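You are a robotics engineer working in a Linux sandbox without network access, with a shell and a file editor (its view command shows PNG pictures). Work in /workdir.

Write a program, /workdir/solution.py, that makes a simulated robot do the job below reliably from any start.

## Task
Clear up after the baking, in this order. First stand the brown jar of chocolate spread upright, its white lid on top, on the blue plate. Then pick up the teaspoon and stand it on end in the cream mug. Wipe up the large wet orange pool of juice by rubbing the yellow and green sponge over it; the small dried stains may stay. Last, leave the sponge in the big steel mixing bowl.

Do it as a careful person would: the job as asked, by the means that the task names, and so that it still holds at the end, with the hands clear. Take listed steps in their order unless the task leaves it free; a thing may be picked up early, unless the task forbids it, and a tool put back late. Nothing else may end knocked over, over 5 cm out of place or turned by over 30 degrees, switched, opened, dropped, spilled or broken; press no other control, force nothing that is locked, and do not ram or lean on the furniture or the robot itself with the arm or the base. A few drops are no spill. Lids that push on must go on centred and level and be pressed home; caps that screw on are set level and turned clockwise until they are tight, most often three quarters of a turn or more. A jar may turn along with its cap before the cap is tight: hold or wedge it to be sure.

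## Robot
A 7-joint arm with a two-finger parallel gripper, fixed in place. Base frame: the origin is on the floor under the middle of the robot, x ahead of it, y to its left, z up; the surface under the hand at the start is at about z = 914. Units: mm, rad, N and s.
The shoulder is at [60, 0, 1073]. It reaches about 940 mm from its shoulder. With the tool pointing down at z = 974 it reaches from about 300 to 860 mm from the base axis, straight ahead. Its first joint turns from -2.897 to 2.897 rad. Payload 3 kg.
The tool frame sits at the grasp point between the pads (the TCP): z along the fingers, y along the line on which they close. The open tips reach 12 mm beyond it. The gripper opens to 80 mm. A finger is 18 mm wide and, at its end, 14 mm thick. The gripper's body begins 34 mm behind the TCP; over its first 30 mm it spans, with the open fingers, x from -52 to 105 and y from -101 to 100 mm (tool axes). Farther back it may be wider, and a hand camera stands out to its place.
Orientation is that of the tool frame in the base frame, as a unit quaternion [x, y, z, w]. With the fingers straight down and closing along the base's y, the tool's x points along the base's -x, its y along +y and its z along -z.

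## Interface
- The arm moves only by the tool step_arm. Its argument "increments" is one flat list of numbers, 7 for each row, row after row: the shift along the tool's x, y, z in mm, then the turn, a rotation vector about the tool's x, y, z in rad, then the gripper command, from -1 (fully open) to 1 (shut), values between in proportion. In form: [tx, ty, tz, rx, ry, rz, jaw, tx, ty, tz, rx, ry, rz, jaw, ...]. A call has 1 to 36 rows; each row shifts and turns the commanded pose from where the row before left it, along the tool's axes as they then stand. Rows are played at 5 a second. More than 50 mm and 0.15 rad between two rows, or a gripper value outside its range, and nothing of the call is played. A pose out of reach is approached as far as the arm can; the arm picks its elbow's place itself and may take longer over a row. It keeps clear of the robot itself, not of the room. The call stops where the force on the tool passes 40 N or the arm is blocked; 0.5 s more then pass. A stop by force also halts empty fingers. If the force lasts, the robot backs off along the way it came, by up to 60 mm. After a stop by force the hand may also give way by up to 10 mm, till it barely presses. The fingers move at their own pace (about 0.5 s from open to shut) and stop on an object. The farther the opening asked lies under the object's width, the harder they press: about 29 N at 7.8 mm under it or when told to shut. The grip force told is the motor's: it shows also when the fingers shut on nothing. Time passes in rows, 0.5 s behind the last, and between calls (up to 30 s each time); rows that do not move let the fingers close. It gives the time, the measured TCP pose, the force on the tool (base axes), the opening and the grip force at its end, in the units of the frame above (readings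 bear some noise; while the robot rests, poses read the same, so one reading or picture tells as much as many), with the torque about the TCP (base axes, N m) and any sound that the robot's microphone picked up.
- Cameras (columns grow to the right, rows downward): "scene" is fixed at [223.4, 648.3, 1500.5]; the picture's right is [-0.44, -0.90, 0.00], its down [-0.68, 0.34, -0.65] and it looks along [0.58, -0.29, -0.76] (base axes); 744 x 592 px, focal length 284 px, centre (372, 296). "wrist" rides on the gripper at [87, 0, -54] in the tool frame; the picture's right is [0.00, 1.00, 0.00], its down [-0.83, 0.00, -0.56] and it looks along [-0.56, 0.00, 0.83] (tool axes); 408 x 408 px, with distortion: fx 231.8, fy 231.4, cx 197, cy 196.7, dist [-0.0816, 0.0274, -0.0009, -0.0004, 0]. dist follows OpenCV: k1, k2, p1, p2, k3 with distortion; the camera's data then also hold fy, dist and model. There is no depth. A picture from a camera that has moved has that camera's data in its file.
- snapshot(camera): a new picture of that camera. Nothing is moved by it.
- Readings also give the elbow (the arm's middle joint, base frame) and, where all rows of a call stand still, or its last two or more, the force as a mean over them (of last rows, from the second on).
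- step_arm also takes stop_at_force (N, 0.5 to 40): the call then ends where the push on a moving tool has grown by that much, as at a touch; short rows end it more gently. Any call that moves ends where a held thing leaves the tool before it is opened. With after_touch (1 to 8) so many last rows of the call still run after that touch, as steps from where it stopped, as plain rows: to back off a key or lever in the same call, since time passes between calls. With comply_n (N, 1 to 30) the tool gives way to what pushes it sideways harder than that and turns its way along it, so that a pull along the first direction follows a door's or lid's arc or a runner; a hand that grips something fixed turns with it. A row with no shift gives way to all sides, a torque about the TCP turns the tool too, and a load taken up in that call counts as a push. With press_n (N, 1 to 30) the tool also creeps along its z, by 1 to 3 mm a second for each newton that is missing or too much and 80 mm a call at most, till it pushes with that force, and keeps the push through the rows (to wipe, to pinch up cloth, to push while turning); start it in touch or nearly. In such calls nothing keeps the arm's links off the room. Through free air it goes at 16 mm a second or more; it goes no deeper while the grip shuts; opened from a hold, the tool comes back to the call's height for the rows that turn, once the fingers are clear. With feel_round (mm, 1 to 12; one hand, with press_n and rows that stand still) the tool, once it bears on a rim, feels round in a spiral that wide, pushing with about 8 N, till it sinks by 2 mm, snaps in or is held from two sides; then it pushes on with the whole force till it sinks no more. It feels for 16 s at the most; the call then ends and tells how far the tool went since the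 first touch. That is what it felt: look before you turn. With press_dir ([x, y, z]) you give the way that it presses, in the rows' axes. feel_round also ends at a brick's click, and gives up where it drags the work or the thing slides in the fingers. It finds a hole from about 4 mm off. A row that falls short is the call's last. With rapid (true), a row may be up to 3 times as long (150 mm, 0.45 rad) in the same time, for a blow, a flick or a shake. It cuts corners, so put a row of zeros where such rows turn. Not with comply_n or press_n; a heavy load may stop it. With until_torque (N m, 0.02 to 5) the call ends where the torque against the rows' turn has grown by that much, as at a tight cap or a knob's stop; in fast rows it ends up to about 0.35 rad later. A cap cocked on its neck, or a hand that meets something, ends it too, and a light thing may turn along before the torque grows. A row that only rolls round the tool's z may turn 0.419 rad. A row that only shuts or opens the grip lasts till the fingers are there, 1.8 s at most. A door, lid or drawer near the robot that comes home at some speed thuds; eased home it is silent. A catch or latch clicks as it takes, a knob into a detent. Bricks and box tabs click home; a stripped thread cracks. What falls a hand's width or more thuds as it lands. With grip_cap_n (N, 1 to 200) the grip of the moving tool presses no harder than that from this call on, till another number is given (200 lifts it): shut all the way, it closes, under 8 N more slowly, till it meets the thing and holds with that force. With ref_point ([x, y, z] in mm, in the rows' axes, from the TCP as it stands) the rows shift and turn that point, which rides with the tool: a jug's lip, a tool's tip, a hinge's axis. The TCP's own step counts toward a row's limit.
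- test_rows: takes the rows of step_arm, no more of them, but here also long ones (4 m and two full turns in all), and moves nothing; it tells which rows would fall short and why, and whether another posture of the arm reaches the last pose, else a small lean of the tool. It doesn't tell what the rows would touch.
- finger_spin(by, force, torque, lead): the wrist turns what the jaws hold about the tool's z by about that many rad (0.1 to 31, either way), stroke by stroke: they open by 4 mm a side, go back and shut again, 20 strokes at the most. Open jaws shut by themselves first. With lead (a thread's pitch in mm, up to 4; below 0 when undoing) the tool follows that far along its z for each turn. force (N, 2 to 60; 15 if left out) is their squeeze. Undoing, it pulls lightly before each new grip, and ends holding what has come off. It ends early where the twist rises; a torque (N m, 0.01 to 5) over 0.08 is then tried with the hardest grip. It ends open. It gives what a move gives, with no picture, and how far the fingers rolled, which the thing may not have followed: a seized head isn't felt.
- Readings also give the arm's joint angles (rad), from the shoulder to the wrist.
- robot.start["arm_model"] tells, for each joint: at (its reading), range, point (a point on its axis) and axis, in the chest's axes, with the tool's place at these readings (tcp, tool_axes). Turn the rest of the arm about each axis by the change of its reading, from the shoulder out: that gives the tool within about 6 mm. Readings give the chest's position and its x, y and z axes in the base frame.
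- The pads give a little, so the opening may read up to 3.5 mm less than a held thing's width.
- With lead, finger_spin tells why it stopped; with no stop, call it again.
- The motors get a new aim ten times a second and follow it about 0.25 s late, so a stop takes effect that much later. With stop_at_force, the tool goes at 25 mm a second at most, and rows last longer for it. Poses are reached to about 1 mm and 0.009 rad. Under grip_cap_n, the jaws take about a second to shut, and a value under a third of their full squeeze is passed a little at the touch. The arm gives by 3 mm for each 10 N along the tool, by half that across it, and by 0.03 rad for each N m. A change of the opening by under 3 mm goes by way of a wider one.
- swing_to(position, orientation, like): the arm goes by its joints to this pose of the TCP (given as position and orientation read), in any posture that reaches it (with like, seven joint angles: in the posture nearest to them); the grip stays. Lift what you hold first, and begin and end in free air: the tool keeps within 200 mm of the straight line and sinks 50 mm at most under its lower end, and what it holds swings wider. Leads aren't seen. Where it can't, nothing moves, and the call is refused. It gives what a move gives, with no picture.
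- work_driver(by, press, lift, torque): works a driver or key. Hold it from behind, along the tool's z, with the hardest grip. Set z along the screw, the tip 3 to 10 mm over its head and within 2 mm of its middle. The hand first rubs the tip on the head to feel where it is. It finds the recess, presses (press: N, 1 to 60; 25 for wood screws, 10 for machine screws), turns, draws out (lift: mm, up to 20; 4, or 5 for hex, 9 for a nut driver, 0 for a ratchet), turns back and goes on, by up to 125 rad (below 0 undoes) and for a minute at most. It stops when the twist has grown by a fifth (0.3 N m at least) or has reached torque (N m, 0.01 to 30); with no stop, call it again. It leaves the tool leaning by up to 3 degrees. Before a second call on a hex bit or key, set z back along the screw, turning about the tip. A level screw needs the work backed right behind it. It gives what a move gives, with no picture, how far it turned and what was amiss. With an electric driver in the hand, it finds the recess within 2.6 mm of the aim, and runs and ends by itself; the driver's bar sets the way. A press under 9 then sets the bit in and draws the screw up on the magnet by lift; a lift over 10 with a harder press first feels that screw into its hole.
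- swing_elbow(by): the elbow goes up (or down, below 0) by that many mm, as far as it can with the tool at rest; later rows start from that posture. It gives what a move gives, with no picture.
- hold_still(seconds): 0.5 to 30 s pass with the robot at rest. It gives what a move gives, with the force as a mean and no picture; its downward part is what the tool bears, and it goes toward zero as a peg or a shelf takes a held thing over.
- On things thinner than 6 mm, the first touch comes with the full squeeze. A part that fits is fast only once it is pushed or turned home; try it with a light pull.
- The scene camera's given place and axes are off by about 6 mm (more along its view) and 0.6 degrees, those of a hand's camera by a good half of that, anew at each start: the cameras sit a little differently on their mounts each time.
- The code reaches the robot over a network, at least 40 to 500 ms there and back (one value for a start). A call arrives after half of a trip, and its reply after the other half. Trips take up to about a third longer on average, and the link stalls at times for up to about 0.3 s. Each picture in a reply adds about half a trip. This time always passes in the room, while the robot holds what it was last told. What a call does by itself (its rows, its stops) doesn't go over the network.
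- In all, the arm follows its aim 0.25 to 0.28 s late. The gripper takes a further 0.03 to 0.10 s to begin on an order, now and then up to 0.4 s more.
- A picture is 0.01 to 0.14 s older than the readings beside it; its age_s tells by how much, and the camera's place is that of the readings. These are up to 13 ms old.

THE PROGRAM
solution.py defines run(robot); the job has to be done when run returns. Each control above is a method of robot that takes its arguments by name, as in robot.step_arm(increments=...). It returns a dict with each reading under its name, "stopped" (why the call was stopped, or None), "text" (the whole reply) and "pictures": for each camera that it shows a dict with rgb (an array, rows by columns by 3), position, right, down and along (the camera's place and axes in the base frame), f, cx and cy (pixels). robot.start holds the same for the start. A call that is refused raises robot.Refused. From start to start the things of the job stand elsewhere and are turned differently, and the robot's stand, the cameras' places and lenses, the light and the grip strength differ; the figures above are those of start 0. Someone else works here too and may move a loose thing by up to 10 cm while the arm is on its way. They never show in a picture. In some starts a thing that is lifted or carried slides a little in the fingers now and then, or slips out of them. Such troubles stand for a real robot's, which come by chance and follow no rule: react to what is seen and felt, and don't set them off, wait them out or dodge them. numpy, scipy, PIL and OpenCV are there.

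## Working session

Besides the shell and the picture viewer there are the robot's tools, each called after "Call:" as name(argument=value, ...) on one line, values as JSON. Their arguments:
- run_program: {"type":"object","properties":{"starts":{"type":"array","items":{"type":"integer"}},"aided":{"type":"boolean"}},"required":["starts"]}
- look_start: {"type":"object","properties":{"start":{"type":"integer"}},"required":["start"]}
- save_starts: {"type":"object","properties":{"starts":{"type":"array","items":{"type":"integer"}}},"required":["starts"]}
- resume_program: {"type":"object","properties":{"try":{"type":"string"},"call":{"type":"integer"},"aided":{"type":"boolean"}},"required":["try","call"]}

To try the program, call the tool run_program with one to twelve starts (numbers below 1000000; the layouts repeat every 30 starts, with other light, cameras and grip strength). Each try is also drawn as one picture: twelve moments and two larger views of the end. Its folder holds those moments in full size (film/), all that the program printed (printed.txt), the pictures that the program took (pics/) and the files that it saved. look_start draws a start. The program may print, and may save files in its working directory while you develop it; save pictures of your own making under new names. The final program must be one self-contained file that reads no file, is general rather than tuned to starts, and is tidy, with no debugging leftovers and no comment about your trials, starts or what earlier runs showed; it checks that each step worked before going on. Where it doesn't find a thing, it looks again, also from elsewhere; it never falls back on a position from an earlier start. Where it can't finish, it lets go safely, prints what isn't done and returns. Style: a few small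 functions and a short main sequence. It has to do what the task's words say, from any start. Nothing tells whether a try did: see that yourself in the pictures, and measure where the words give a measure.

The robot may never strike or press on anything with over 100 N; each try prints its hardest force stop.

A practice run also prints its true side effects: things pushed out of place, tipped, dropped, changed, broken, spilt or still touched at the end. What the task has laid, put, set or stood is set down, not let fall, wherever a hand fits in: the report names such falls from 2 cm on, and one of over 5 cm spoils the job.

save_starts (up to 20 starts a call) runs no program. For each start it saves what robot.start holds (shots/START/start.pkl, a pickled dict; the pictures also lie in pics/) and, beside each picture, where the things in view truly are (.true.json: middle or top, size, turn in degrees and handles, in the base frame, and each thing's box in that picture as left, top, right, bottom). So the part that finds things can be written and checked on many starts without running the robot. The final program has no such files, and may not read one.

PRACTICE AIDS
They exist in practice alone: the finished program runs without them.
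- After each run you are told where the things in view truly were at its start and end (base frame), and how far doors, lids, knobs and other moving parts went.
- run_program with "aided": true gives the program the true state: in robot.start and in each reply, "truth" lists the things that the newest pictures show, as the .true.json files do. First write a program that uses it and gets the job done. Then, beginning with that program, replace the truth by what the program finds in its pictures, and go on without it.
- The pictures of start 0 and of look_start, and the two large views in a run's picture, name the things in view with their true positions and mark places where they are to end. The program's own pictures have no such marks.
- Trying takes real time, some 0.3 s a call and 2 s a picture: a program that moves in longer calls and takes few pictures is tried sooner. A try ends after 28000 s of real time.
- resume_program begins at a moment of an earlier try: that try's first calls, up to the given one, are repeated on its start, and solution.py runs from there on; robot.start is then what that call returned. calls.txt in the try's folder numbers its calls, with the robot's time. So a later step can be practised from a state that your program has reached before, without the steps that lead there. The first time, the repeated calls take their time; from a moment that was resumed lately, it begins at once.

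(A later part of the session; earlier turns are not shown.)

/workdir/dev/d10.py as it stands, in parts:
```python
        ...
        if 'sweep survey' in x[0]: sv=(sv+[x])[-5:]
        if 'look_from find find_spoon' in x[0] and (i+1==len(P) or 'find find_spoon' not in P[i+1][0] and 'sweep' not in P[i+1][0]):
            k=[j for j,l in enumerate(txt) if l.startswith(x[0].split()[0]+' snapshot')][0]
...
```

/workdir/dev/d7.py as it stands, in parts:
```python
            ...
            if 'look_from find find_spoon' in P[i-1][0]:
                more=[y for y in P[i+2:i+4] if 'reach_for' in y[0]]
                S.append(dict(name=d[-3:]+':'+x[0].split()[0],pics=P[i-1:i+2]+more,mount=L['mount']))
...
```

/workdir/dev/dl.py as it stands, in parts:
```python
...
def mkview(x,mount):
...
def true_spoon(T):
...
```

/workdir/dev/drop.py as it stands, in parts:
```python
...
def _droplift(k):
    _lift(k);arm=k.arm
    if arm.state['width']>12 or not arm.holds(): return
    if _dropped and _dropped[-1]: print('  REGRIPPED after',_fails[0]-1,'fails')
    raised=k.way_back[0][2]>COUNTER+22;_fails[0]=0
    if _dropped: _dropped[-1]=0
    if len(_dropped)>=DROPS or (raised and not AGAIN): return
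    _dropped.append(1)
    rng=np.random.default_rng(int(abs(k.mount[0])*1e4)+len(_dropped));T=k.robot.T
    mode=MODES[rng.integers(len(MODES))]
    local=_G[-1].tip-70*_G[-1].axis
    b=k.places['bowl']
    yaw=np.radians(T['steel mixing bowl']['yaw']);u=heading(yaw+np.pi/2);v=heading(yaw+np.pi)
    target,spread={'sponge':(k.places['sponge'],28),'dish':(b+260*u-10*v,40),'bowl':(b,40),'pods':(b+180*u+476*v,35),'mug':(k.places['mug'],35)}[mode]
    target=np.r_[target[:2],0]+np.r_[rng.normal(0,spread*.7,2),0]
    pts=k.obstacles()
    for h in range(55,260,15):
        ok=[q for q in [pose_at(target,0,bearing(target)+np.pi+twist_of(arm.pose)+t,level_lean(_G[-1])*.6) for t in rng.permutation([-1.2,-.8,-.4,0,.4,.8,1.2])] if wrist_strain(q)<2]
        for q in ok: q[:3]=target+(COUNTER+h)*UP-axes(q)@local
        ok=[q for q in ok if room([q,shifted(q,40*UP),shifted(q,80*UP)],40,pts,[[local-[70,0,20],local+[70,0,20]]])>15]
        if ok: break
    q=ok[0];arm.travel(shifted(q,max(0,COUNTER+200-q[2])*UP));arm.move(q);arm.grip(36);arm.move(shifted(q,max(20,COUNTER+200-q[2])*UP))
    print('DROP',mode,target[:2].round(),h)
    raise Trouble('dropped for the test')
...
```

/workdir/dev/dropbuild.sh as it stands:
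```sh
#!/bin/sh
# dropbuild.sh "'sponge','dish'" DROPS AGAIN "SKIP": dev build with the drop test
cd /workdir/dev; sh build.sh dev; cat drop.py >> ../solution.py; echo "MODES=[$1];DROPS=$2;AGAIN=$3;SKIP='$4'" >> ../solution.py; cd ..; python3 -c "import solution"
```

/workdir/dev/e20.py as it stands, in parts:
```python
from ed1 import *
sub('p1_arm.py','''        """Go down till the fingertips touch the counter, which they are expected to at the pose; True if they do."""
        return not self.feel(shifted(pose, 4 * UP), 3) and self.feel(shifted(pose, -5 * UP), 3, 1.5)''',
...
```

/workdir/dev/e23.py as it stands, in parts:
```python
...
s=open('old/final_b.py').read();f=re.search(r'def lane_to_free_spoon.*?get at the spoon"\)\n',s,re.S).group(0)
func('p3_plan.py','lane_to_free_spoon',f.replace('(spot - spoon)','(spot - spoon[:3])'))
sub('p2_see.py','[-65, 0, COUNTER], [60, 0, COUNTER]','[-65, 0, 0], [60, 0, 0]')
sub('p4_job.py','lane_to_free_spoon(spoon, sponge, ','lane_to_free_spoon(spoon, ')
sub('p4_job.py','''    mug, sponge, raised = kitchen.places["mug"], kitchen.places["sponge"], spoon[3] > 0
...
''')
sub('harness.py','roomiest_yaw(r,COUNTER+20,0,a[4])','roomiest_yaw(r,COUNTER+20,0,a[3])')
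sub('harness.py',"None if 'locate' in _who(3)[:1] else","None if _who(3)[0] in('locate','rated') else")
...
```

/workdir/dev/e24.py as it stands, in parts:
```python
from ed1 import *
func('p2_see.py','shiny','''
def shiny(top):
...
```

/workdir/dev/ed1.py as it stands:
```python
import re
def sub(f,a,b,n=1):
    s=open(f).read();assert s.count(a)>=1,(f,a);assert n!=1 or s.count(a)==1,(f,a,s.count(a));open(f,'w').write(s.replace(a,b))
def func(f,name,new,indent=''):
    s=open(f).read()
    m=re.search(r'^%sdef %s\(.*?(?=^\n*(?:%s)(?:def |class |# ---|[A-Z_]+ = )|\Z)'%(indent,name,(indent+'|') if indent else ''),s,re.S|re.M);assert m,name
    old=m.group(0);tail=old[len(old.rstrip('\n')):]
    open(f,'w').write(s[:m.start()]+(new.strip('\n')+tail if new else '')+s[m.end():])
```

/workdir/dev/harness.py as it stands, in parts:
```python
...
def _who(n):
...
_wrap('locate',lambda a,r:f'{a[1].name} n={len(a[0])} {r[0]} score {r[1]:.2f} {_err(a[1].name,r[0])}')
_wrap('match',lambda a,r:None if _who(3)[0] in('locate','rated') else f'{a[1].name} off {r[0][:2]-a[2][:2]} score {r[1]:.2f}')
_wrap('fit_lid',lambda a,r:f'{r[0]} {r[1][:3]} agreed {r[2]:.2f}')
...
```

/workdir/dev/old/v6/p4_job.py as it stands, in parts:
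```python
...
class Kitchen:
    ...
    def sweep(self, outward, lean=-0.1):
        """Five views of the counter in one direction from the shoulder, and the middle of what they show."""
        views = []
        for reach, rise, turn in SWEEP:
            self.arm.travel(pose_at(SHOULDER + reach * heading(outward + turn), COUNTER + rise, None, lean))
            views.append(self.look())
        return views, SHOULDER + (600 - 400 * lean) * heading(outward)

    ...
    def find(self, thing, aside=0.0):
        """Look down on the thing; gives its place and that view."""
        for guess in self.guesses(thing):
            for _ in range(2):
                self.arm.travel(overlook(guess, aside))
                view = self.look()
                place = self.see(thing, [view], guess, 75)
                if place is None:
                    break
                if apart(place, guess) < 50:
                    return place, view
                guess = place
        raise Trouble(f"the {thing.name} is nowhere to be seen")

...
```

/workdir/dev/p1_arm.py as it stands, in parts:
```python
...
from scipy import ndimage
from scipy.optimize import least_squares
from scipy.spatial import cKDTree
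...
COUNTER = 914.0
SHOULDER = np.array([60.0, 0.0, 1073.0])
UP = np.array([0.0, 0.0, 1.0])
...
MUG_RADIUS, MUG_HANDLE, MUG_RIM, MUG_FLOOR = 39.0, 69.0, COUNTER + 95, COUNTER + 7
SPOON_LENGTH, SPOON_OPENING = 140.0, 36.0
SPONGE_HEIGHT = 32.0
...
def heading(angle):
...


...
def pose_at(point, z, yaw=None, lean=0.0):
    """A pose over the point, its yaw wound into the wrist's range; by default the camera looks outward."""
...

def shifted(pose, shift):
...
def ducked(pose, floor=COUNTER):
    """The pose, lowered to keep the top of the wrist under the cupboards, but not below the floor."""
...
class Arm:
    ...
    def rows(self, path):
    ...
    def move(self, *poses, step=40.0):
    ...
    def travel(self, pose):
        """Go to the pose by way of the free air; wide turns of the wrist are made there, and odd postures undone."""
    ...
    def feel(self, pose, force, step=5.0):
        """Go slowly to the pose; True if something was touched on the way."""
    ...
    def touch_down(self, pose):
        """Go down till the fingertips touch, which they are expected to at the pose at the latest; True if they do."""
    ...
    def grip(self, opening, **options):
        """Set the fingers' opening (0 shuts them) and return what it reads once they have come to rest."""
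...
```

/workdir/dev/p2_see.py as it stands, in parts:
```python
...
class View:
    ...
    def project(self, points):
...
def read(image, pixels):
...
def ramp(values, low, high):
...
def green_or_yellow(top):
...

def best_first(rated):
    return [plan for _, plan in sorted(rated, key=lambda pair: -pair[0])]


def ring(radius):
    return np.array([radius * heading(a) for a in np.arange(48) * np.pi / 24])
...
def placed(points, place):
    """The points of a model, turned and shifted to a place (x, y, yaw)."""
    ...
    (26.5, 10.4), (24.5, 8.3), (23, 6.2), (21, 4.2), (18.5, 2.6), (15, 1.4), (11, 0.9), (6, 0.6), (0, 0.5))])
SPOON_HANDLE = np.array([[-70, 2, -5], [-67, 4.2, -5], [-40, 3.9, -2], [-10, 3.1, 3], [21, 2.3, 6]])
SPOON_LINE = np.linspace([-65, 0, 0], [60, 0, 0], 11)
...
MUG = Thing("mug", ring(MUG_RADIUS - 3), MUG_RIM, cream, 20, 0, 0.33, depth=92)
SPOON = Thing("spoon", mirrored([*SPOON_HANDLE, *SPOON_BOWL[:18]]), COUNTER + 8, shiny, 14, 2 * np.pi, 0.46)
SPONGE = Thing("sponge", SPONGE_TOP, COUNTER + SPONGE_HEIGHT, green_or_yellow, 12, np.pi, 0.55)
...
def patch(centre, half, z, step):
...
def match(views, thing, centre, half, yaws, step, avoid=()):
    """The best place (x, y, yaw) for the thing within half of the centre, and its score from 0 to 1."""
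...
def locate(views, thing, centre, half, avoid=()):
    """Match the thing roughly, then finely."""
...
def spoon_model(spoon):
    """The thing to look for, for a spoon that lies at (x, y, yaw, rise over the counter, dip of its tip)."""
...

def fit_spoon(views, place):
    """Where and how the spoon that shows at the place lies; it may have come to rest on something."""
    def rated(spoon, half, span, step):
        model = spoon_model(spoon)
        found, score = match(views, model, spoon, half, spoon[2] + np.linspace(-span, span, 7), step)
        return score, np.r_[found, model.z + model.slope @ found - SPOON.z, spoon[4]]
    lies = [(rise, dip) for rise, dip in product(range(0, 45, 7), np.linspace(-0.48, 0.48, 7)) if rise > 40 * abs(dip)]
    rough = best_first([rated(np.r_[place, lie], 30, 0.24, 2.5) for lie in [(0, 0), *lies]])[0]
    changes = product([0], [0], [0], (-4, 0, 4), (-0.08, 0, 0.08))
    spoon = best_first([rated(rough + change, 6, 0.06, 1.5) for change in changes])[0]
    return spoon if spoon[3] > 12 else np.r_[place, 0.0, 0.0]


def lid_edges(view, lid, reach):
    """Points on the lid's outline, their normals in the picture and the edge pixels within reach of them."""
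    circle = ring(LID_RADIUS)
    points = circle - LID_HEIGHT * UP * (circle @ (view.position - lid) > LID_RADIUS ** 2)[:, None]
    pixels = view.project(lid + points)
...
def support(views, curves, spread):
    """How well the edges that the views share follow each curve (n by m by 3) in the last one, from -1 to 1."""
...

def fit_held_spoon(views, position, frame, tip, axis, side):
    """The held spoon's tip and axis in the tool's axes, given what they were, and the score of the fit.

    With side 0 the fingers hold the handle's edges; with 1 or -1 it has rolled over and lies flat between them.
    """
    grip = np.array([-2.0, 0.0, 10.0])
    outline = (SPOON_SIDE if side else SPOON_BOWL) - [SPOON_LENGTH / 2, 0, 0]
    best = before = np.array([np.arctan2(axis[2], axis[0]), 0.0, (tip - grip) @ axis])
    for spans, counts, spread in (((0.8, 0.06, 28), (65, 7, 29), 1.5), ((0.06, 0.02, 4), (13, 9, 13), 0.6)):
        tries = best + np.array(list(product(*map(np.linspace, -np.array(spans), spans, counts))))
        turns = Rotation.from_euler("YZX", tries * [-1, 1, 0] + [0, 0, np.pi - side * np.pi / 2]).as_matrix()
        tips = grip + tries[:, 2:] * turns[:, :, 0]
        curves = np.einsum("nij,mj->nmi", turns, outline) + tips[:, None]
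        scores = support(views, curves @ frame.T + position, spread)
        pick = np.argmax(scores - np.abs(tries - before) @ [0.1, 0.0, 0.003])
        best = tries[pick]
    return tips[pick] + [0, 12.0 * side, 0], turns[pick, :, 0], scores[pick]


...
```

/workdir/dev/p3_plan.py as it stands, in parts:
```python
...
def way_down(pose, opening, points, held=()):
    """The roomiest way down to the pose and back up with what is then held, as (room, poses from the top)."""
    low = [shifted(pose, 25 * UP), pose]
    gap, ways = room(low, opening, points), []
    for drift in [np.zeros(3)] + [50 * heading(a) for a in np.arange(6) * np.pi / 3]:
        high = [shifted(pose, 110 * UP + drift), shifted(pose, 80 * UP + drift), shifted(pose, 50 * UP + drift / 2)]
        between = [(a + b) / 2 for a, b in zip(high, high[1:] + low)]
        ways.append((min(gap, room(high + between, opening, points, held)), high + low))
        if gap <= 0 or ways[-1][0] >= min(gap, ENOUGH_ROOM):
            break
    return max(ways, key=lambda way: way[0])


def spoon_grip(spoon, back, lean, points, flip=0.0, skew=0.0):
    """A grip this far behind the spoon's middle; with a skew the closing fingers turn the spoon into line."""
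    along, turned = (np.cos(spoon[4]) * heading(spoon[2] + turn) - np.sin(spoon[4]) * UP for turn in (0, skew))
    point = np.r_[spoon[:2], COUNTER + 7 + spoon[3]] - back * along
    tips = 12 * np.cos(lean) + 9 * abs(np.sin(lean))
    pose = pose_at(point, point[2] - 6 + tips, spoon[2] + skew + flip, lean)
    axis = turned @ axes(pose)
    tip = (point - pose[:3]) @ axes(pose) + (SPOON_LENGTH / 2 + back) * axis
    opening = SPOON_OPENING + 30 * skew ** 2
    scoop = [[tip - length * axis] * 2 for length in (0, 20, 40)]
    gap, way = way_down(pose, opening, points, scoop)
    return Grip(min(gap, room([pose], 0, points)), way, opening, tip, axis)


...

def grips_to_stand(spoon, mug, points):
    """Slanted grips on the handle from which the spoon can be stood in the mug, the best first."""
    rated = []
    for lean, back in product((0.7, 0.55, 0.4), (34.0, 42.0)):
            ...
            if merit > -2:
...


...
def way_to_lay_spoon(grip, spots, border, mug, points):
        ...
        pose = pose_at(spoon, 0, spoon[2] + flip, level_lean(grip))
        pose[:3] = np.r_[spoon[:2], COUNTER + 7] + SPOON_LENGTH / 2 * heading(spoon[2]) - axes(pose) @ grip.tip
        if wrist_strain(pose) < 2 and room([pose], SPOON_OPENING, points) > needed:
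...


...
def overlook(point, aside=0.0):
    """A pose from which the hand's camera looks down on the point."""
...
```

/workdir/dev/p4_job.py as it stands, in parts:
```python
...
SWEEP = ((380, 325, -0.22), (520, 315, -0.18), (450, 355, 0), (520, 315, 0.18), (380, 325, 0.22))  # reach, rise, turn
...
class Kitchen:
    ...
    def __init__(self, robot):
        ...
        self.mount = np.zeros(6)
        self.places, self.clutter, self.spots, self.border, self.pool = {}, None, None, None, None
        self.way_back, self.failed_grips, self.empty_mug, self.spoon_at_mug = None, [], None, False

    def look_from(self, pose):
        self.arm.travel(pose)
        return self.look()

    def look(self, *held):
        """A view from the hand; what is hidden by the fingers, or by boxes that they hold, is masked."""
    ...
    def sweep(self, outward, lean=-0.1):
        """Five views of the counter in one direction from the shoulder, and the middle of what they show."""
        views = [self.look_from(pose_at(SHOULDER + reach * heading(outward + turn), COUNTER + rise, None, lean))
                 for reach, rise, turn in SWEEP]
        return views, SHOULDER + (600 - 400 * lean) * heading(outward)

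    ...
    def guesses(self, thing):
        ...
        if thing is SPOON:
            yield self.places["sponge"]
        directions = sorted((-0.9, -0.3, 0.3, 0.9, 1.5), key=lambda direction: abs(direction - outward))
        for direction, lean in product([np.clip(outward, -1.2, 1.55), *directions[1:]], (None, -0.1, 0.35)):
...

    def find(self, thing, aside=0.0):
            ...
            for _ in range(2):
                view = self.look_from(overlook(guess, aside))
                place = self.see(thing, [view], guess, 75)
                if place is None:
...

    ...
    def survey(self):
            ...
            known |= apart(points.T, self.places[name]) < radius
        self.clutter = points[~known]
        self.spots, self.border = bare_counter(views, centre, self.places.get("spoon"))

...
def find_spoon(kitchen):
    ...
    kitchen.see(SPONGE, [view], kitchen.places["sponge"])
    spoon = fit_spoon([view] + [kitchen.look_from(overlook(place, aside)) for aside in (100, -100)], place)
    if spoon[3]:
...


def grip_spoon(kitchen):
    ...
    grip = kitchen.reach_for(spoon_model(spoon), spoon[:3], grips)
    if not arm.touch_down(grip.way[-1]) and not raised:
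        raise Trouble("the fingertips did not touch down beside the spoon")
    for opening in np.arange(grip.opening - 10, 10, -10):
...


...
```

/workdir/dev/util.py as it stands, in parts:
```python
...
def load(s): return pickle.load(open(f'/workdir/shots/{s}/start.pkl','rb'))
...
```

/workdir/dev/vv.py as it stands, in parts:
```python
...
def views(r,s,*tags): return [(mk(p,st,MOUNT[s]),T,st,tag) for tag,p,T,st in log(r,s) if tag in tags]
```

```bash
cd /workdir/dev; cat > e25.py <<'E'
from ed1 import *
func('p2_see.py','shiny','''
def on_sponge(top):
    """What lies within the sponge's outline and is not of its colours."""
    sponge = green_or_yellow(top)
    whole = (ndimage.grey_closing(sponge, int(36 / top.step)) > 0.5).astype(np.uint8)
    outlines = cv2.findContours(whole, cv2.RETR_EXTERNAL, cv2.CHAIN_APPROX_SIMPLE)[0]
    return cv2.fillPoly(whole, [cv2.convexHull(outline) for outline in outlines], 1) * (1 - sponge)


def shiny(top):
    level = np.clip(160 + 100 * top.light, 0, 255).astype(np.uint8)
    ground = cv2.medianBlur(level, 2 * int(30 / top.step) + 1).astype(np.float32)
    tint = ramp(top.red, -0.15, -0.08) * ramp(-top.yellow, -0.4, -0.25)
    return np.maximum(ramp(np.abs(level - ground), 5, 25) * ramp(ground, 95, 115), on_sponge(top)) * tint
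''')
func('p2_see.py','fit_spoon','')
func('p2_see.py','best_first','')
sub('p3_plan.py','def grips_to_stand(','''def best_first(rated):
    return [plan for _, plan in sorted(rated, key=lambda pair: -pair[0])]


def grips_to_stand(''')
sub('p2_see.py','def fit_held_spoon(','''def fit_spoon(views, place):
    """How the spoon that shows at the place lies: flat on the counter, unless the views clearly show it raised."""
    def misfit(spoons):
        x, y, yaw, rise, dip = spoons
        turns = Rotation.from_euler("ZY", np.c_[yaw, dip]).as_matrix()
        curves = np.einsum("nij,mj->nmi", turns, SPOON.outline) + np.c_[x, y, SPOON_Z + rise][:, None]
        middles = (curves + curves[:, ::-1]) / 2
        return np.mean([0.5 * read(green_or_yellow(view), view.project(middles)).mean(axis=1)
                        - support([view], curves, 0.6) for view in views], axis=0)
    flat = np.r_[place, 0.0, 0.0]
    bounds = flat[:, None] + [[-30, 30], [-30, 30], [-0.55, 0.55], [-3, 37], [-0.55, 0.55]]
    best = differential_evolution(misfit, bounds, strategy="randtobest1bin", recombination=0.9, popsize=100,
                                  maxiter=40, x0=flat, polish=False, vectorized=True, updating="deferred")
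    return best.x if best.x[3] > 9 and best.fun < -0.35 else flat


def fit_held_spoon(''')
sub('p2_see.py','SPOON_HANDLE = np.array([[-70, 2, -5], [-67, 4.2, -5], [-40, 3.9, -2], [-10, 3.1, 3], [21, 2.3, 6]])',
 'SPOON_HANDLE = ndimage.zoom([[-70, 2, -5], [-67, 4.2, -5], [-40, 3.9, -2], [-10, 3.1, 3], [21, 2.3, 6]], (5, 1), order=1)')
sub('p1_arm.py','import least_squares','import differential_evolution, least_squares')
sub('p1_arm.py','SPOON_LENGTH, SPOON_OPENING = 140.0, 36.0','SPOON_LENGTH, SPOON_Z, SPOON_OPENING = 140.0, COUNTER + 7, 36.0')
sub('p3_plan.py','COUNTER + 7 + spoon[3]','SPOON_Z + spoon[3]')
sub('p3_plan.py','np.r_[spoon[:2], COUNTER + 7]','np.r_[spoon[:2], SPOON_Z]')
sub('p2_see.py','COUNTER + 8, shiny','SPOON_Z + 1, shiny')
sub('p3_plan.py','''        high = [shifted(pose, 110 * UP + drift), shifted(pose, 80 * UP + drift), shifted(pose, 50 * UP + drift / 2)]
''','''        high = [ducked(shifted(pose, shift)) for shift in (110 * UP + drift, 80 * UP + drift, 50 * UP + drift / 2)]
''')
sub('p4_job.py','''            yield self.places["sponge"]
''','''            yield from placed(ring(50)[::12], self.places["sponge"])
''')
sub('p4_job.py','''    def look_from(self, pose):
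        self.arm.travel(pose)
        return self.look()

''','')
sub('p4_job.py','''        views = [self.look_from(pose_at(SHOULDER + reach * heading(outward + turn), COUNTER + rise, None, lean))
                 for reach, rise, turn in SWEEP]
        return''','''        views = []
        for reach, rise, turn in SWEEP:
            self.arm.travel(pose_at(SHOULDER + reach * heading(outward + turn), COUNTER + rise, None, lean))
            views.append(self.look())
        return''')
sub('p4_job.py','''                view = self.look_from(overlook(guess, aside))
''','''                self.arm.travel(overlook(guess, aside))
                view = self.look()
''')
sub('p4_job.py','fit_spoon([view] + [kitchen.look_from(overlook(place, aside)) for aside in (100, -100)], place)','fit_spoon(kitchen.views + [view], place)')
sub('p4_job.py','''        self.places, self.clutter, self.spots, self.border, self.pool = {}, None, None, None, None
''','''        self.places, self.views, self.clutter, self.spots, self.border, self.pool = {}, [], None, None, None, None
''')
sub('p4_job.py','        self.clutter = points[~known]\n','        self.views, self.clutter = views, points[~known]\n')
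sub('p4_job.py','''    if not arm.touch_down(grip.way[-1]) and not raised:
''','''    if raised:
        arm.feel(grip.way[-1], 3)
    elif not arm.touch_down(grip.way[-1]):
''')
E
python3 e25.py; cat > d21.py <<'E'
from dl import *
o=[];t0=time.time()
for s in pickle.load(open('sv2.pkl','rb'))+pickle.load(open('sv.pkl','rb')):
    t=true_spoon(s['pics'][5][2])-[0,0,0,921,0]
    if s['name'] in('381:219','381:248','381:190'): continue
    V=[mkview(x,s['mount']) for x in s['pics']];p=locate(V[5:] if s['name'] not in('D385','D398') else V[2:3],SPOON,t,75)[0]
    f=fit_spoon(V,p);gp=lambda f:np.r_[f[:2],f[3]]-35*(np.cos(f[4])*heading(f[2])-np.sin(f[4])*UP);e=gp(f)-gp(t)
    o.append((t[3],f[3],e@heading(t[2]+np.pi/2),e[2]))
o=np.array(o).round().astype(int);r=o[:,0]>5;print(o[r].T,o[~r,1],(time.time()-t0)/len(o))
E
python3 d21.py
```

```text
[[ 21  21  20  27  29  26  25  23  28  28  21  24  22  30  21  30   8  26  12]
 [ 21  17  15  19  24  19  20  22  22  24  18  12  21  31   0  26   0  24   0]
 [  2   0   1   4   4   4   4   2   3   1  -1   9   1  -1 -11   7   0  -1 -59]
 [  1  -6  -7  -7  -6 -10  -8   1  -4   0  -4 -19   0   0 -34  -9  -6  -3 -16]] [0 0 0 0 0 0 0 0 0 0 0 0 0 0 0 0 0 0 0 0 0 0 0 0 0 0 0 0 0 0 0 0 0 0 0 0 0 0 0 0 0 0 0 0 0 0 0 0 0 0 0 0 0 0 0 0 0 0 0 0] 1.8535787002949775
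```

```bash
cd /workdir/dev; rm -f ../runs/044*/log.pkl; python3 - <<'E'
from ed1 import *
sub('drop.py',"arm.travel(shifted(q,max(0,COUNTER+200-q[2])*UP));arm.move(q);arm.grip(36);arm.move(shifted(q,max(20,COUNTER+200-q[2])*UP))","up=ducked(shifted(q,70*UP),q[2]+10);arm.travel(up);arm.move(q);arm.grip(36);arm.move(up)")
sub('harness.py',"_who(3)[0] in('locate','rated')","_who(3)[0]=='locate'")
E
sh dropbuild.sh "'sponge'" 3 0 "wipe_pool leave_sponge_in_bowl"
```

```text
1344 solution.py
```

Call:
run_program(starts=[381,372,379,363,368], aided=true)

```text
start 381: the program ran to its end; ended at 534 s after 330 calls; force stops 0; side effects: top sponge was laid on the spill, not wiped over it; picture: runs/045_start381/film.png
truly, at the start (base frame, mm): choc spread jar middle [453.0, 141.0, 973.0], turned -45.0 degrees; side plate middle [662.0, -148.0, 924.0], turned -119.0 degrees; teaspoon middle [363.0, 402.0, 921.0], turned 29.0 degrees; mug middle [545.0, 500.0, 961.0], turned 54.0 degrees; sponge middle [385.0, 590.0, 930.0]; steel mixing bowl middle [453.0, 141.0, 976.0], turned -45.0 degrees; lid middle [453.0, 141.0, 1021.0], turned -45.0 degrees; coffee pod middle [219.0, 580.0, 936.0], turned -45.0 degrees; can lid middle [205.0, 686.0, 1024.0], turned -45.0 degrees; coffee pod middle [272.0, 633.0, 936.0], turned -5.0 degrees
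truly, at the end (base frame, mm): choc spread jar middle [661.0, -147.0, 975.0], turned -79.0 degrees; side plate middle [662.0, -148.0, 924.0], turned -119.0 degrees; sponge middle [385.0, 590.0, 930.0]; steel mixing bowl middle [453.0, 141.0, 976.0], turned -45.0 degrees; lid middle [661.0, -147.0, 1024.0], turned -79.0 degrees
truly, parts that move: utensil drawer slides from 0 (shut) to 380 (open) mm: 0 at the start, 0 to 0 on the way, 0 at the end; coffee drawer slides from 0 (shut) to 380 (open) mm: 0 at the start, 0 to 0 on the way, 0 at the end; degreaser trigger turns from 0 (shut) to 22 (open) degrees: -0 at the start, -0 to -0 on the way, -0 at the end
DROP sponge [406. 610.] 85
   the spoon is nowhere to be seen
   the spoon is nowhere to be seen
  GAVE UP [394.   643.     5.89   0.    -0.  ]
Not done: stand spoon in mug, wipe pool, leave sponge in bowl
t 533.7 calls 330

start 372: the program ran to its end; ended at 569 s after 284 calls; force stops 0; side effects: top sponge was laid on the spill, not wiped over it; picture: runs/045_start372/film.png
truly, at the start (base frame, mm): choc spread jar middle [417.0, 177.0, 973.0], turned -45.0 degrees; side plate middle [611.0, -55.0, 924.0], turned 54.0 degrees; teaspoon middle [359.0, 398.0, 921.0], turned -99.0 degrees; mug middle [599.0, 599.0, 961.0], turned -112.0 degrees; sponge middle [251.0, 517.0, 930.0]; steel mixing bowl middle [417.0, 177.0, 976.0], turned -45.0 degrees; can lid middle [170.0, 721.0, 1024.0], turned -45.0 degrees; coffee pod middle [184.0, 615.0, 936.0], turned -45.0 degrees; pod jar lid middle [71.0, 764.0, 1028.0], turned 17.0 degrees; coffee pod middle [237.0, 668.0, 936.0], turned -5.0 degrees; food can middle [170.0, 721.0, 968.0], turned -45.0 degrees; pod jar middle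 [71.0, 764.0, 975.0], turned 17.0 degrees
truly, at the end (base frame, mm): choc spread jar middle [610.0, -54.0, 975.0], turned -77.0 degrees; side plate middle [611.0, -55.0, 924.0], turned 54.0 degrees; teaspoon middle [626.0, 630.0, 986.0], turned -134.0 degrees; mug middle [599.0, 599.0, 961.0], turned -112.0 degrees; sponge middle [244.0, 516.0, 930.0]; steel mixing bowl middle [417.0, 177.0, 976.0], turned -45.0 degrees; degreaser spray head middle [703.0, 675.0, 1054.0], turned -45.0 degrees; degreaser bottle middle [696.0, 668.0, 1028.0], turned -45.0 degrees; tumbler middle [544.0, 728.0, 960.0], turned -45.0 degrees; side plate middle [615.0, 318.0, 924.0], turned -45.0 degrees; noodle bowl middle [792.0, 481.0, 956.0], turned -45.0 degrees; coffee pod middle [237.0, 668.0, 936.0], turned -5.0 degrees; coffee pod middle [184.0, 615.0, 936.0], turned -45.0 degrees; can lid middle [170.0, 721.0, 1024.0], turned -45.0 degrees
truly, parts that move: utensil drawer slides from 0 (shut) to 380 (open) mm: 0 at the start, 0 to 0 on the way, 0 at the end; coffee drawer slides from 0 (shut) to 380 (open) mm: 0 at the start, 0 to 0 on the way, 0 at the end; degreaser trigger turns from 0 (shut) to 22 (open) degrees: -0 at the start, -0 to -0 on the way, -0 at the end
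DROP sponge [244. 483.] 70
  lie [ 5.42 23.98  0.44] true [ 5.45 25.    0.51] off 2
   the arm stopped on its way (stopped in row 6: the held thing left the tool; the commanded pose is now the measured one)
  lie [ 5.35 24.93  0.44] true [ 5.41 26.    0.49] off 2
  REGRIPPED after 1 fails
  lie [5.56 0.   0.  ] true [ 5.5  0.  -0. ] off 3
   the arm stopped on its way (stopped in row 1: the held thing left the tool; the commanded pose is now the measured one)
  lie [5.57 0.   0.  ] true [ 5.57  0.   -0.  ] off 4
DROP sponge [244. 525.] 85
  lie [ 0.3  23.84  0.48] true [ 0.34 26.    0.46] off 3
  REGRIPPED after 0 fails
All done.
t 567.8 calls 284

start 379: the program ran to its end; ended at 296 s after 185 calls; force stops 0; side effects: top sponge was laid on the spill, not wiped over it; picture: runs/045_start379/film.png
truly, at the start (base frame, mm): choc spread jar middle [523.0, 212.0, 973.0], turned -45.0 degrees; side plate middle [742.0, -31.0, 924.0], turned -153.0 degrees; teaspoon middle [430.0, 560.0, 921.0], turned 6.0 degrees; mug middle [595.0, 608.0, 961.0], turned -159.0 degrees; sponge middle [224.0, 541.0, 930.0]; steel mixing bowl middle [523.0, 212.0, 976.0], turned -45.0 degrees; lid middle [523.0, 212.0, 1021.0], turned -45.0 degrees
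truly, at the end (base frame, mm): choc spread jar middle [744.0, -32.0, 975.0], turned -72.0 degrees; side plate middle [742.0, -31.0, 924.0], turned -153.0 degrees; teaspoon middle [629.0, 630.0, 985.0], turned -138.0 degrees; mug middle [595.0, 608.0, 961.0], turned -159.0 degrees; sponge middle [221.0, 547.0, 930.0]; steel mixing bowl middle [523.0, 212.0, 976.0], turned -45.0 degrees; degreaser spray head middle [809.0, 710.0, 1054.0], turned -45.0 degrees; coffee pod middle [290.0, 651.0, 936.0], turned -45.0 degrees; coffee pod middle [343.0, 704.0, 936.0], turned -5.0 degrees; side plate middle [721.0, 354.0, 924.0], turned -45.0 degrees; can lid middle [276.0, 757.0, 1024.0], turned -45.0 degrees; tumbler middle [651.0, 764.0, 960.0], turned -45.0 degrees; degreaser bottle middle [803.0, 704.0, 1028.0], turned -45.0 degrees; food can middle [276.0, 757.0, 968.0], turned -45.0 degrees
truly, parts that move: coffee drawer slides from 0 (shut) to 380 (open) mm: 0 at the start, 0 to 0 on the way, 0 at the end; utensil drawer slides from 0 (shut) to 380 (open) mm: 0 at the start, 0 to 0 on the way, 0 at the end; degreaser trigger turns from 0 (shut) to 22 (open) degrees: -0 at the start, -0 to -0 on the way, -0 at the end
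DROP sponge [225. 554.] 85
  lie [ 0.29 23.66  0.46] true [ 0.34 25.    0.42] off 3
  REGRIPPED after 0 fails
  lie [5.07 0.   0.  ] true [ 5.08  0.   -0.  ] off 3
DROP sponge [229. 547.] 85
  lie [ 4.1  26.79  0.53] true [ 4.09 28.    0.48] off 1
  REGRIPPED after 0 fails
All done.
t 295.8 calls 185

start 363: the program ran to its end; ended at 394 s after 239 calls; force stops 0; side effects: top sponge was laid on the spill, not wiped over it; picture: runs/045_start363/film.png
truly, at the start (base frame, mm): choc spread jar middle [520.0, -220.0, 973.0], turned -90.0 degrees; side plate middle [536.0, -468.0, 924.0], turned -177.0 degrees; teaspoon middle [679.0, 4.0, 921.0], turned -119.0 degrees; mug middle [921.0, -63.0, 961.0], turned 102.0 degrees; sponge middle [780.0, 60.0, 930.0]; steel mixing bowl middle [520.0, -220.0, 976.0], turned -90.0 degrees; coffee pod middle [665.0, 255.0, 936.0], turned -90.0 degrees; can lid middle [730.0, 340.0, 1024.0], turned -90.0 degrees; pod jar lid middle [690.0, 440.0, 1028.0], turned -28.0 degrees
truly, at the end (base frame, mm): choc spread jar middle [540.0, -467.0, 975.0], turned -109.0 degrees; side plate middle [536.0, -468.0, 924.0], turned -177.0 degrees; teaspoon middle [746.0, 61.0, 940.0], turned -47.0 degrees; mug middle [921.0, -63.0, 961.0], turned 102.0 degrees; sponge middle [790.0, 49.0, 930.0]; steel mixing bowl middle [520.0, -220.0, 976.0], turned -90.0 degrees; coffee pod middle [740.0, 255.0, 936.0], turned -50.0 degrees; coffee pod middle [665.0, 255.0, 936.0], turned -90.0 degrees; can lid middle [730.0, 340.0, 1024.0], turned -90.0 degrees; food can middle [730.0, 340.0, 968.0], turned -90.0 degrees; tumbler middle [1000.0, 80.0, 960.0], turned -90.0 degrees; utensil drawer middle [576.0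, 165.0, 759.0], slid to 0.0 (shut 0.0, open 380.0); measuring jug middle [990.0, 280.0, 986.0], turned -70.0 degrees; pod jar lid middle [690.0, 440.0, 1028.0], turned -28.0 degrees; pod jar middle [690.0, 440.0, 975.0], turned -28.0 degrees; side plate middle [760.0, -260.0, 924.0], turned -90.0 degrees
truly, parts that move: coffee drawer slides from 0 (shut) to 380 (open) mm: 0 at the start, 0 to 0 on the way, 0 at the end; utensil drawer slides from 0 (shut) to 380 (open) mm: 0 at the start, 0 to 0 on the way, 0 at the end
DROP sponge [763.  57.] 70
  lie [ 4.93 22.27 -0.4 ] true [ 5.15 25.   -0.21] off 2
   the touch did not come at the expected height
  lie [ 4.91 12.97 -0.53] true [ 5.15 22.   -0.21] off 7
   the touch did not come at the expected height
  lie [ 5.24 14.22 -0.5 ] true [ 5.34 19.   -0.31] off 3
   the arm stopped on its way (stopped in row 6: the held thing left the tool; the commanded pose is now the measured one)
  lie [ 5.33 12.6  -0.52] true [ 5.5  19.   -0.32] off 4
   the spoon is no longer under the hand
  lie [ 5.38 15.96 -0.43] true [ 5.5  19.   -0.32] off 2
   the spoon is no longer under the hand
  GAVE UP [746.    61.     5.5   19.    -0.32]
Not done: stand spoon in mug, wipe pool, leave sponge in bowl
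t 394.0 calls 239

start 368: the program ran to its end; ended at 401 s after 310 calls; force stops 0; side effects: top sponge was laid on the spill, not wiped over it; picture: runs/045_start368/film.png
truly, at the start (base frame, mm): choc spread jar middle [420.0, -170.0, 973.0], turned -90.0 degrees; side plate middle [407.0, -604.0, 924.0], turned -103.0 degrees; teaspoon middle [561.0, 118.0, 921.0], turned -54.0 degrees; mug middle [706.0, 6.0, 961.0], turned -168.0 degrees; sponge middle [689.0, 127.0, 930.0]; steel mixing bowl middle [420.0, -170.0, 976.0], turned -90.0 degrees; lid middle [420.0, -170.0, 1021.0], turned -90.0 degrees
truly, at the end (base frame, mm): choc spread jar middle [408.0, -604.0, 975.0], turned -125.0 degrees; side plate middle [407.0, -604.0, 924.0], turned -103.0 degrees; mug middle [706.0, 6.0, 961.0], turned -168.0 degrees; sponge middle [690.0, 127.0, 931.0]; steel mixing bowl middle [420.0, -170.0, 976.0], turned -90.0 degrees
truly, parts that move: coffee drawer slides from 0 (shut) to 380 (open) mm: 0 at the start, 0 to 0 on the way, 0 at the end; utensil drawer slides from 0 (shut) to 380 (open) mm: 0 at the start, 0 to 0 on the way, 0 at the end; degreaser trigger turns from 0 (shut) to 22 (open) degrees: -0 at the start, -0 to -0 on the way, -0 at the end
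DROP sponge [692. 124.] 85
   the spoon is nowhere to be seen
   the spoon is nowhere to be seen
  GAVE UP [703.   122.     5.96  28.     0.52]
Not done: stand spoon in mug, wipe pool, leave sponge in bowl
t 400.8 calls 310
```

```bash
cd /workdir/dev; cat > d22.py <<'E'
import glob,pickle,sys
out={}
for d in sorted(glob.glob(f'/workdir/runs/{sys.argv[1]}_*')):
    L=pickle.load(open(d+'/log.pkl','rb'));txt=open(d+'/spy.txt').read().split('\n')
    i=[k for k,l in enumerate(txt) if 'dropped for the test' in l]
    if not i: continue
    n=int([l for l in txt[:i[0]] if l[:1].isdigit()][-1].split()[0])
    out[int(d[-3:])]=dict(pics=[x for x in L['pics'] if int(x[0].split()[0])>n][:70],mount=L['mount'],places=L['places'],clutter=L['clutter'])
pickle.dump(out,open(f'dr{sys.argv[1]}.pkl','wb'))
E
python3 d22.py 045; cat > d23.py <<'E'
from dl import *
D=pickle.load(open(f'dr{sys.argv[1]}.pkl','rb'));rows=[]
for s in map(int,sys.argv[2:]):
    d=D[s];P=[x for x in d['pics'] if 'find_spoon' in x[0] and 'sweep' not in x[0] or 'reach_for' in x[0]][:6];row=[];col=[]
    for x in (P+P)[:6]:
        t=true_spoon(x[2]);v=mkview(x,d['mount']);g=patch(t,100,t[3],1.);row.append(read(v.picture['rgb'],v.project(g)).astype(np.uint8))
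        p,sc=locate([v],SPOON,t,30);cv2.putText(row[-1],f'{s} {x[0].split()[0]} {sc:.2f}',(3,12),0,.45,(255,0,0))
    rows.append(np.hstack(row))
cv2.imwrite('m.png',cv2.resize(np.vstack(rows),None,fx=1.2,fy=1.2)[...,::-1])
E
python3 d23.py 045 381 368 363; grep -A28 "dropped for the test" ../runs/045_start381/spy.txt | grep -c . ; for s in 381 368; do sed -n '/dropped for the test/,$p' ../runs/045_start$s/spy.txt | grep "locate spoon" | head -8 | cut -c1-90; done; sed -n '/dropped for the test/,$p' ../runs/045_start363/spy.txt | grep "fit_spoon\|grips_to\|lane_to\|TROUBLE\|match spoon\|left the tool" | cut -c1-170 | head -40
```

```text
29
   # locate spoon n=5 [539.35 450.61   0.07] score 0.33 err 241
   # locate spoon n=1 [391.68 645.     2.83] score 0.32 err 3
   # locate spoon n=1 [386.   561.68   6.17] score 0.31 err 82
   # locate spoon n=1 [400.82 642.5    5.84] score 0.32 err 7
   # locate spoon n=1 [398.5  641.82   5.9 ] score 0.32 err 5
   # locate spoon n=5 [537.16 450.37   0.07] score 0.33 err 240
   # locate spoon n=5 [346.4  568.1    2.63] score 0.32 err 89
   # locate spoon n=5 [581.92 441.63   3.03] score 0.30 err 275
   # locate spoon n=5 [ 864.55 -250.99    1.8 ] score 0.34 err 406
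   # locate spoon n=1 [718.51 122.54   5.83] score 0.38 err 16
   # locate spoon n=1 [720.96 123.01   5.8 ] score 0.34 err 18
   # locate spoon n=1 [719.99 129.46   5.7 ] score 0.41 err 19
   # locate spoon n=1 [718.54 127.99   5.77] score 0.43 err 17
   # locate spoon n=5 [ 864.97 -252.23    1.77] score 0.34 err 408
   # locate spoon n=5 [615.98 268.5    2.77] score 0.31 err 170
   # locate spoon n=5 [ 866.42 -252.63    1.77] score 0.32 err 409
   # TROUBLE dropped for the test
   # fit_spoon [752.34  57.69   4.93  22.27  -0.4 ] true [751.    59.     5.15  25.    -0.21]
   # grips_to_stand 0 
   # grips_to_shift 0 
   # grips_to_shift 0 
   # lane_to_free_spoon [741.12 108.98   0.  ] [688.56  -8.15   0.  ] (np.float64(3.3224824924807113), np.float64(2.718431888225684))
   # TROUBLE the touch did not come at the expected height
   # fit_spoon [757.6   48.84   4.91  12.97  -0.53] true [751.    50.     5.15  22.    -0.21]
   # grips_to_stand 0 
   # grips_to_shift 0 
   # grips_to_shift 0 
   # lane_to_free_spoon [747.25 100.31   0.  ] [668.01  27.73   0.  ] (np.float64(6.558422880912957), np.float64(2.4901214436843184))
   # TROUBLE the touch did not come at the expected height
   # fit_spoon [745.21  46.5    5.24  14.22  -0.5 ] true [742.    46.     5.34  19.    -0.31]
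   # grips_to_stand 0 
   # grips_to_shift 18 (array([725.42,  80.68, 919.66,   2.45,   0.  ]), 13, 39.675)
   # match spoon off [ 3. -3.] score 0.21
181 step_ 296.2 [723, 78, 1028] F [-0.1, -0.2, -0.5] w 0.0 16.7 q [0.1, 0.4, 0.1, 1.6, -0.0, 1.1, 0.8] stopped in row 6: the held thing left the tool; the commanded pose 
   # TROUBLE the arm stopped on its way (stopped in row 6: the held thing left the tool; the commanded pose is now the measured one)
   # fit_spoon [749.69  61.57   5.33  12.6   -0.52] true [746.    61.     5.5   19.    -0.32]
   # grips_to_stand 0 
   # grips_to_shift 9 (array([727.18,  93.36, 917.08,   2.19,   0.  ]), 16, 36.0)
   # match spoon off [ 0. -3.] score 0.18
   # TROUBLE the spoon is no longer under the hand
   # fit_spoon [748.23  60.81   5.38  15.96  -0.43] true [746.    61.     5.5   19.    -0.32]
   # grips_to_stand 0 
   # grips_to_shift 12 (array([723.08,  93.01, 924.1 ,   2.23,   0.  ]), 22, 36.0)
   # match spoon off [ 0.  -4.5] score 0.11
   # TROUBLE the spoon is no longer under the hand
```

View /workdir/dev/m.png

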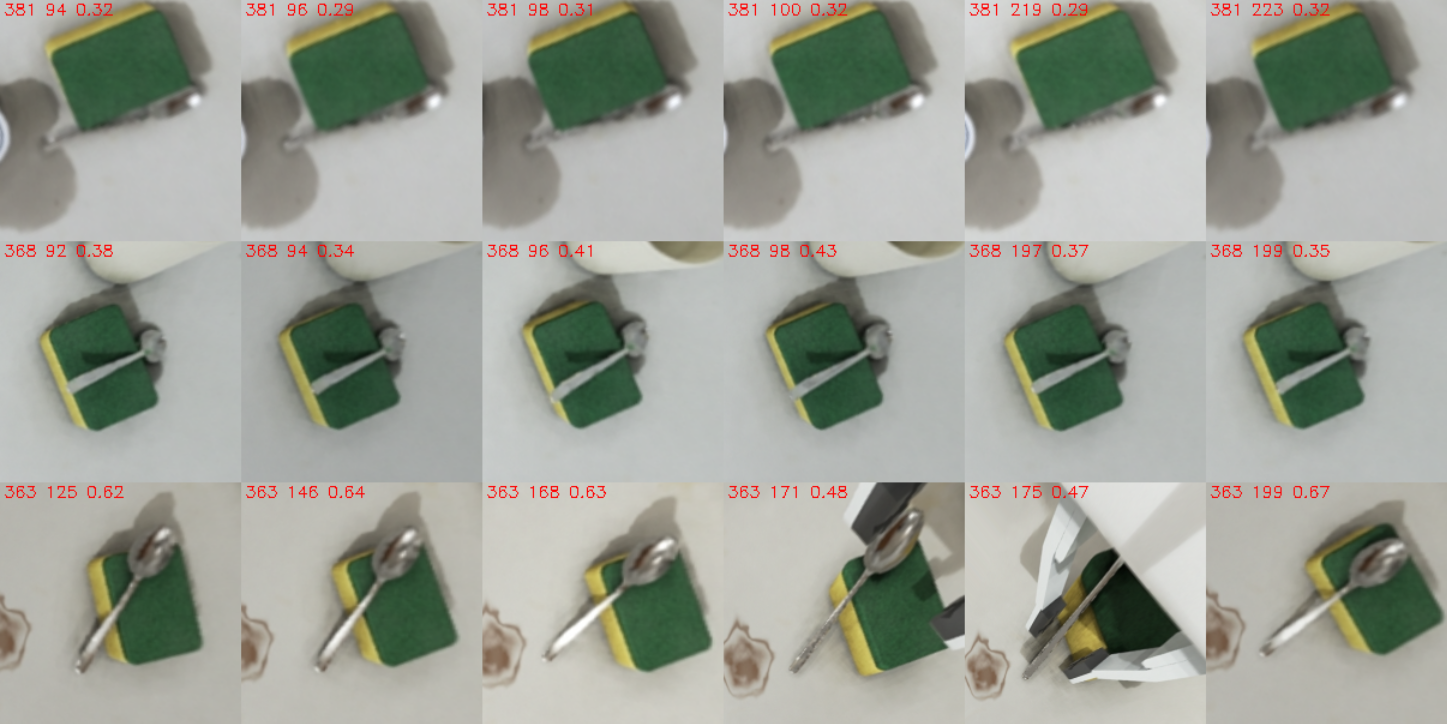

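```bash
cd /workdir/dev; sed -i "s/'look_from find find_spoon' in x\[0\]/'look find find_spoon' in x[0]/" d10.py; python3 d10.py 045; cat > e26.py <<'E'
from ed1 import *
sub('p2_see.py','''        return np.mean([0.5 * read(green_or_yellow(view), view.project(middles)).mean(axis=1)
                        - support([view], curves, 0.6) for view in views], axis=0)
''','''        green = np.mean([read(green_or_yellow(view), view.project(middles)) for view in views], axis=(0, 2))
        sunk = np.maximum(COUNTER - curves[..., 2].min(axis=1), 0)
        return 0.5 * green + 0.02 * sunk - np.mean([support([view], curves, 0.6) for view in views], axis=0)
''')
E
python3 e26.py; cat > d21.py <<'E'
from dl import *
o=[];t0=time.time()
for s in pickle.load(open('sv2.pkl','rb'))+pickle.load(open('sv.pkl','rb')):
    t=true_spoon(s['pics'][5][2])-[0,0,0,921,0]
    if s['name'] in('381:219','381:248','381:190','D385','D398'): continue
    V=[mkview(x,s['mount']) for x in s['pics']];p,s1=locate(V[5:],SPOON,t,75)
    f=fit_spoon(V,p);gp=lambda f:np.r_[f[:2],f[3]]-35*(np.cos(f[4])*heading(f[2])-np.sin(f[4])*UP);e=gp(f)-gp(t)
    s2=match(V,spoon_model(f),f,8,f[2]+np.array([-.05,0,.05]),1.5)[1];s3=match(V[5:],spoon_model(f),f,8,f[2]+np.array([-.05,0,.05]),1.5)[1]
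    o.append((t[3],f[3],e@heading(t[2]+np.pi/2),e[2],100*(f[4]-t[4]),100*s1,100*s2,100*s3))
o=np.array(o).round().astype(int);r=o[:,0]>5;print(o[r].T,o[~r,1].max(),(time.time()-t0)/len(o))
E
python3 d21.py
```

```text
47
[[ 21  21  20  27  29  26  25  23  28  28  21  24  25  22  19  19  19  25  26  26  25  28  22  30  21  30  26]
 [ 21  17  16  25  25  19  19  22  22  23  18  12  26  21  15  14  13  24  26  25  24  28  21  30   0  26  24]
 [  2   1   0  -1   3   4   5   2   4   2  -1  10   4   3  -1   3   3   3   4   2  -1   0   1   0 -11   6   0]
 [  0  -5  -6  -2  -5 -10 -10   1  -4  -1  -4 -19  -1  -5   2  -1  -2  -3  -2   0   1   1   0  -1 -34  -9  -2]
 [ -1  -4  -6   0  -2  -9 -10   4   6  11  -3 -22  -5 -13  17  11  11  -7  -5   1   4   4   4  -3 -38 -14  -2]
 [ 63  61  59  47  58  65  65  61  56  56  65  57  62  64  63  67  68  57  59  49  47  62  54  70  35  54  69]
 [ 53  56  55  36  49  58  57  62  36  38  55  38  49  53  52  57  58  57  55  47  44  54  44  60  35  39  54]
 [ 61  63  60  45  60  65  64  66  54  54  64  58  53  58  61  72  72  56  56  55  56  62  53  68  35  51  68]] 0 2.28110200229444
```

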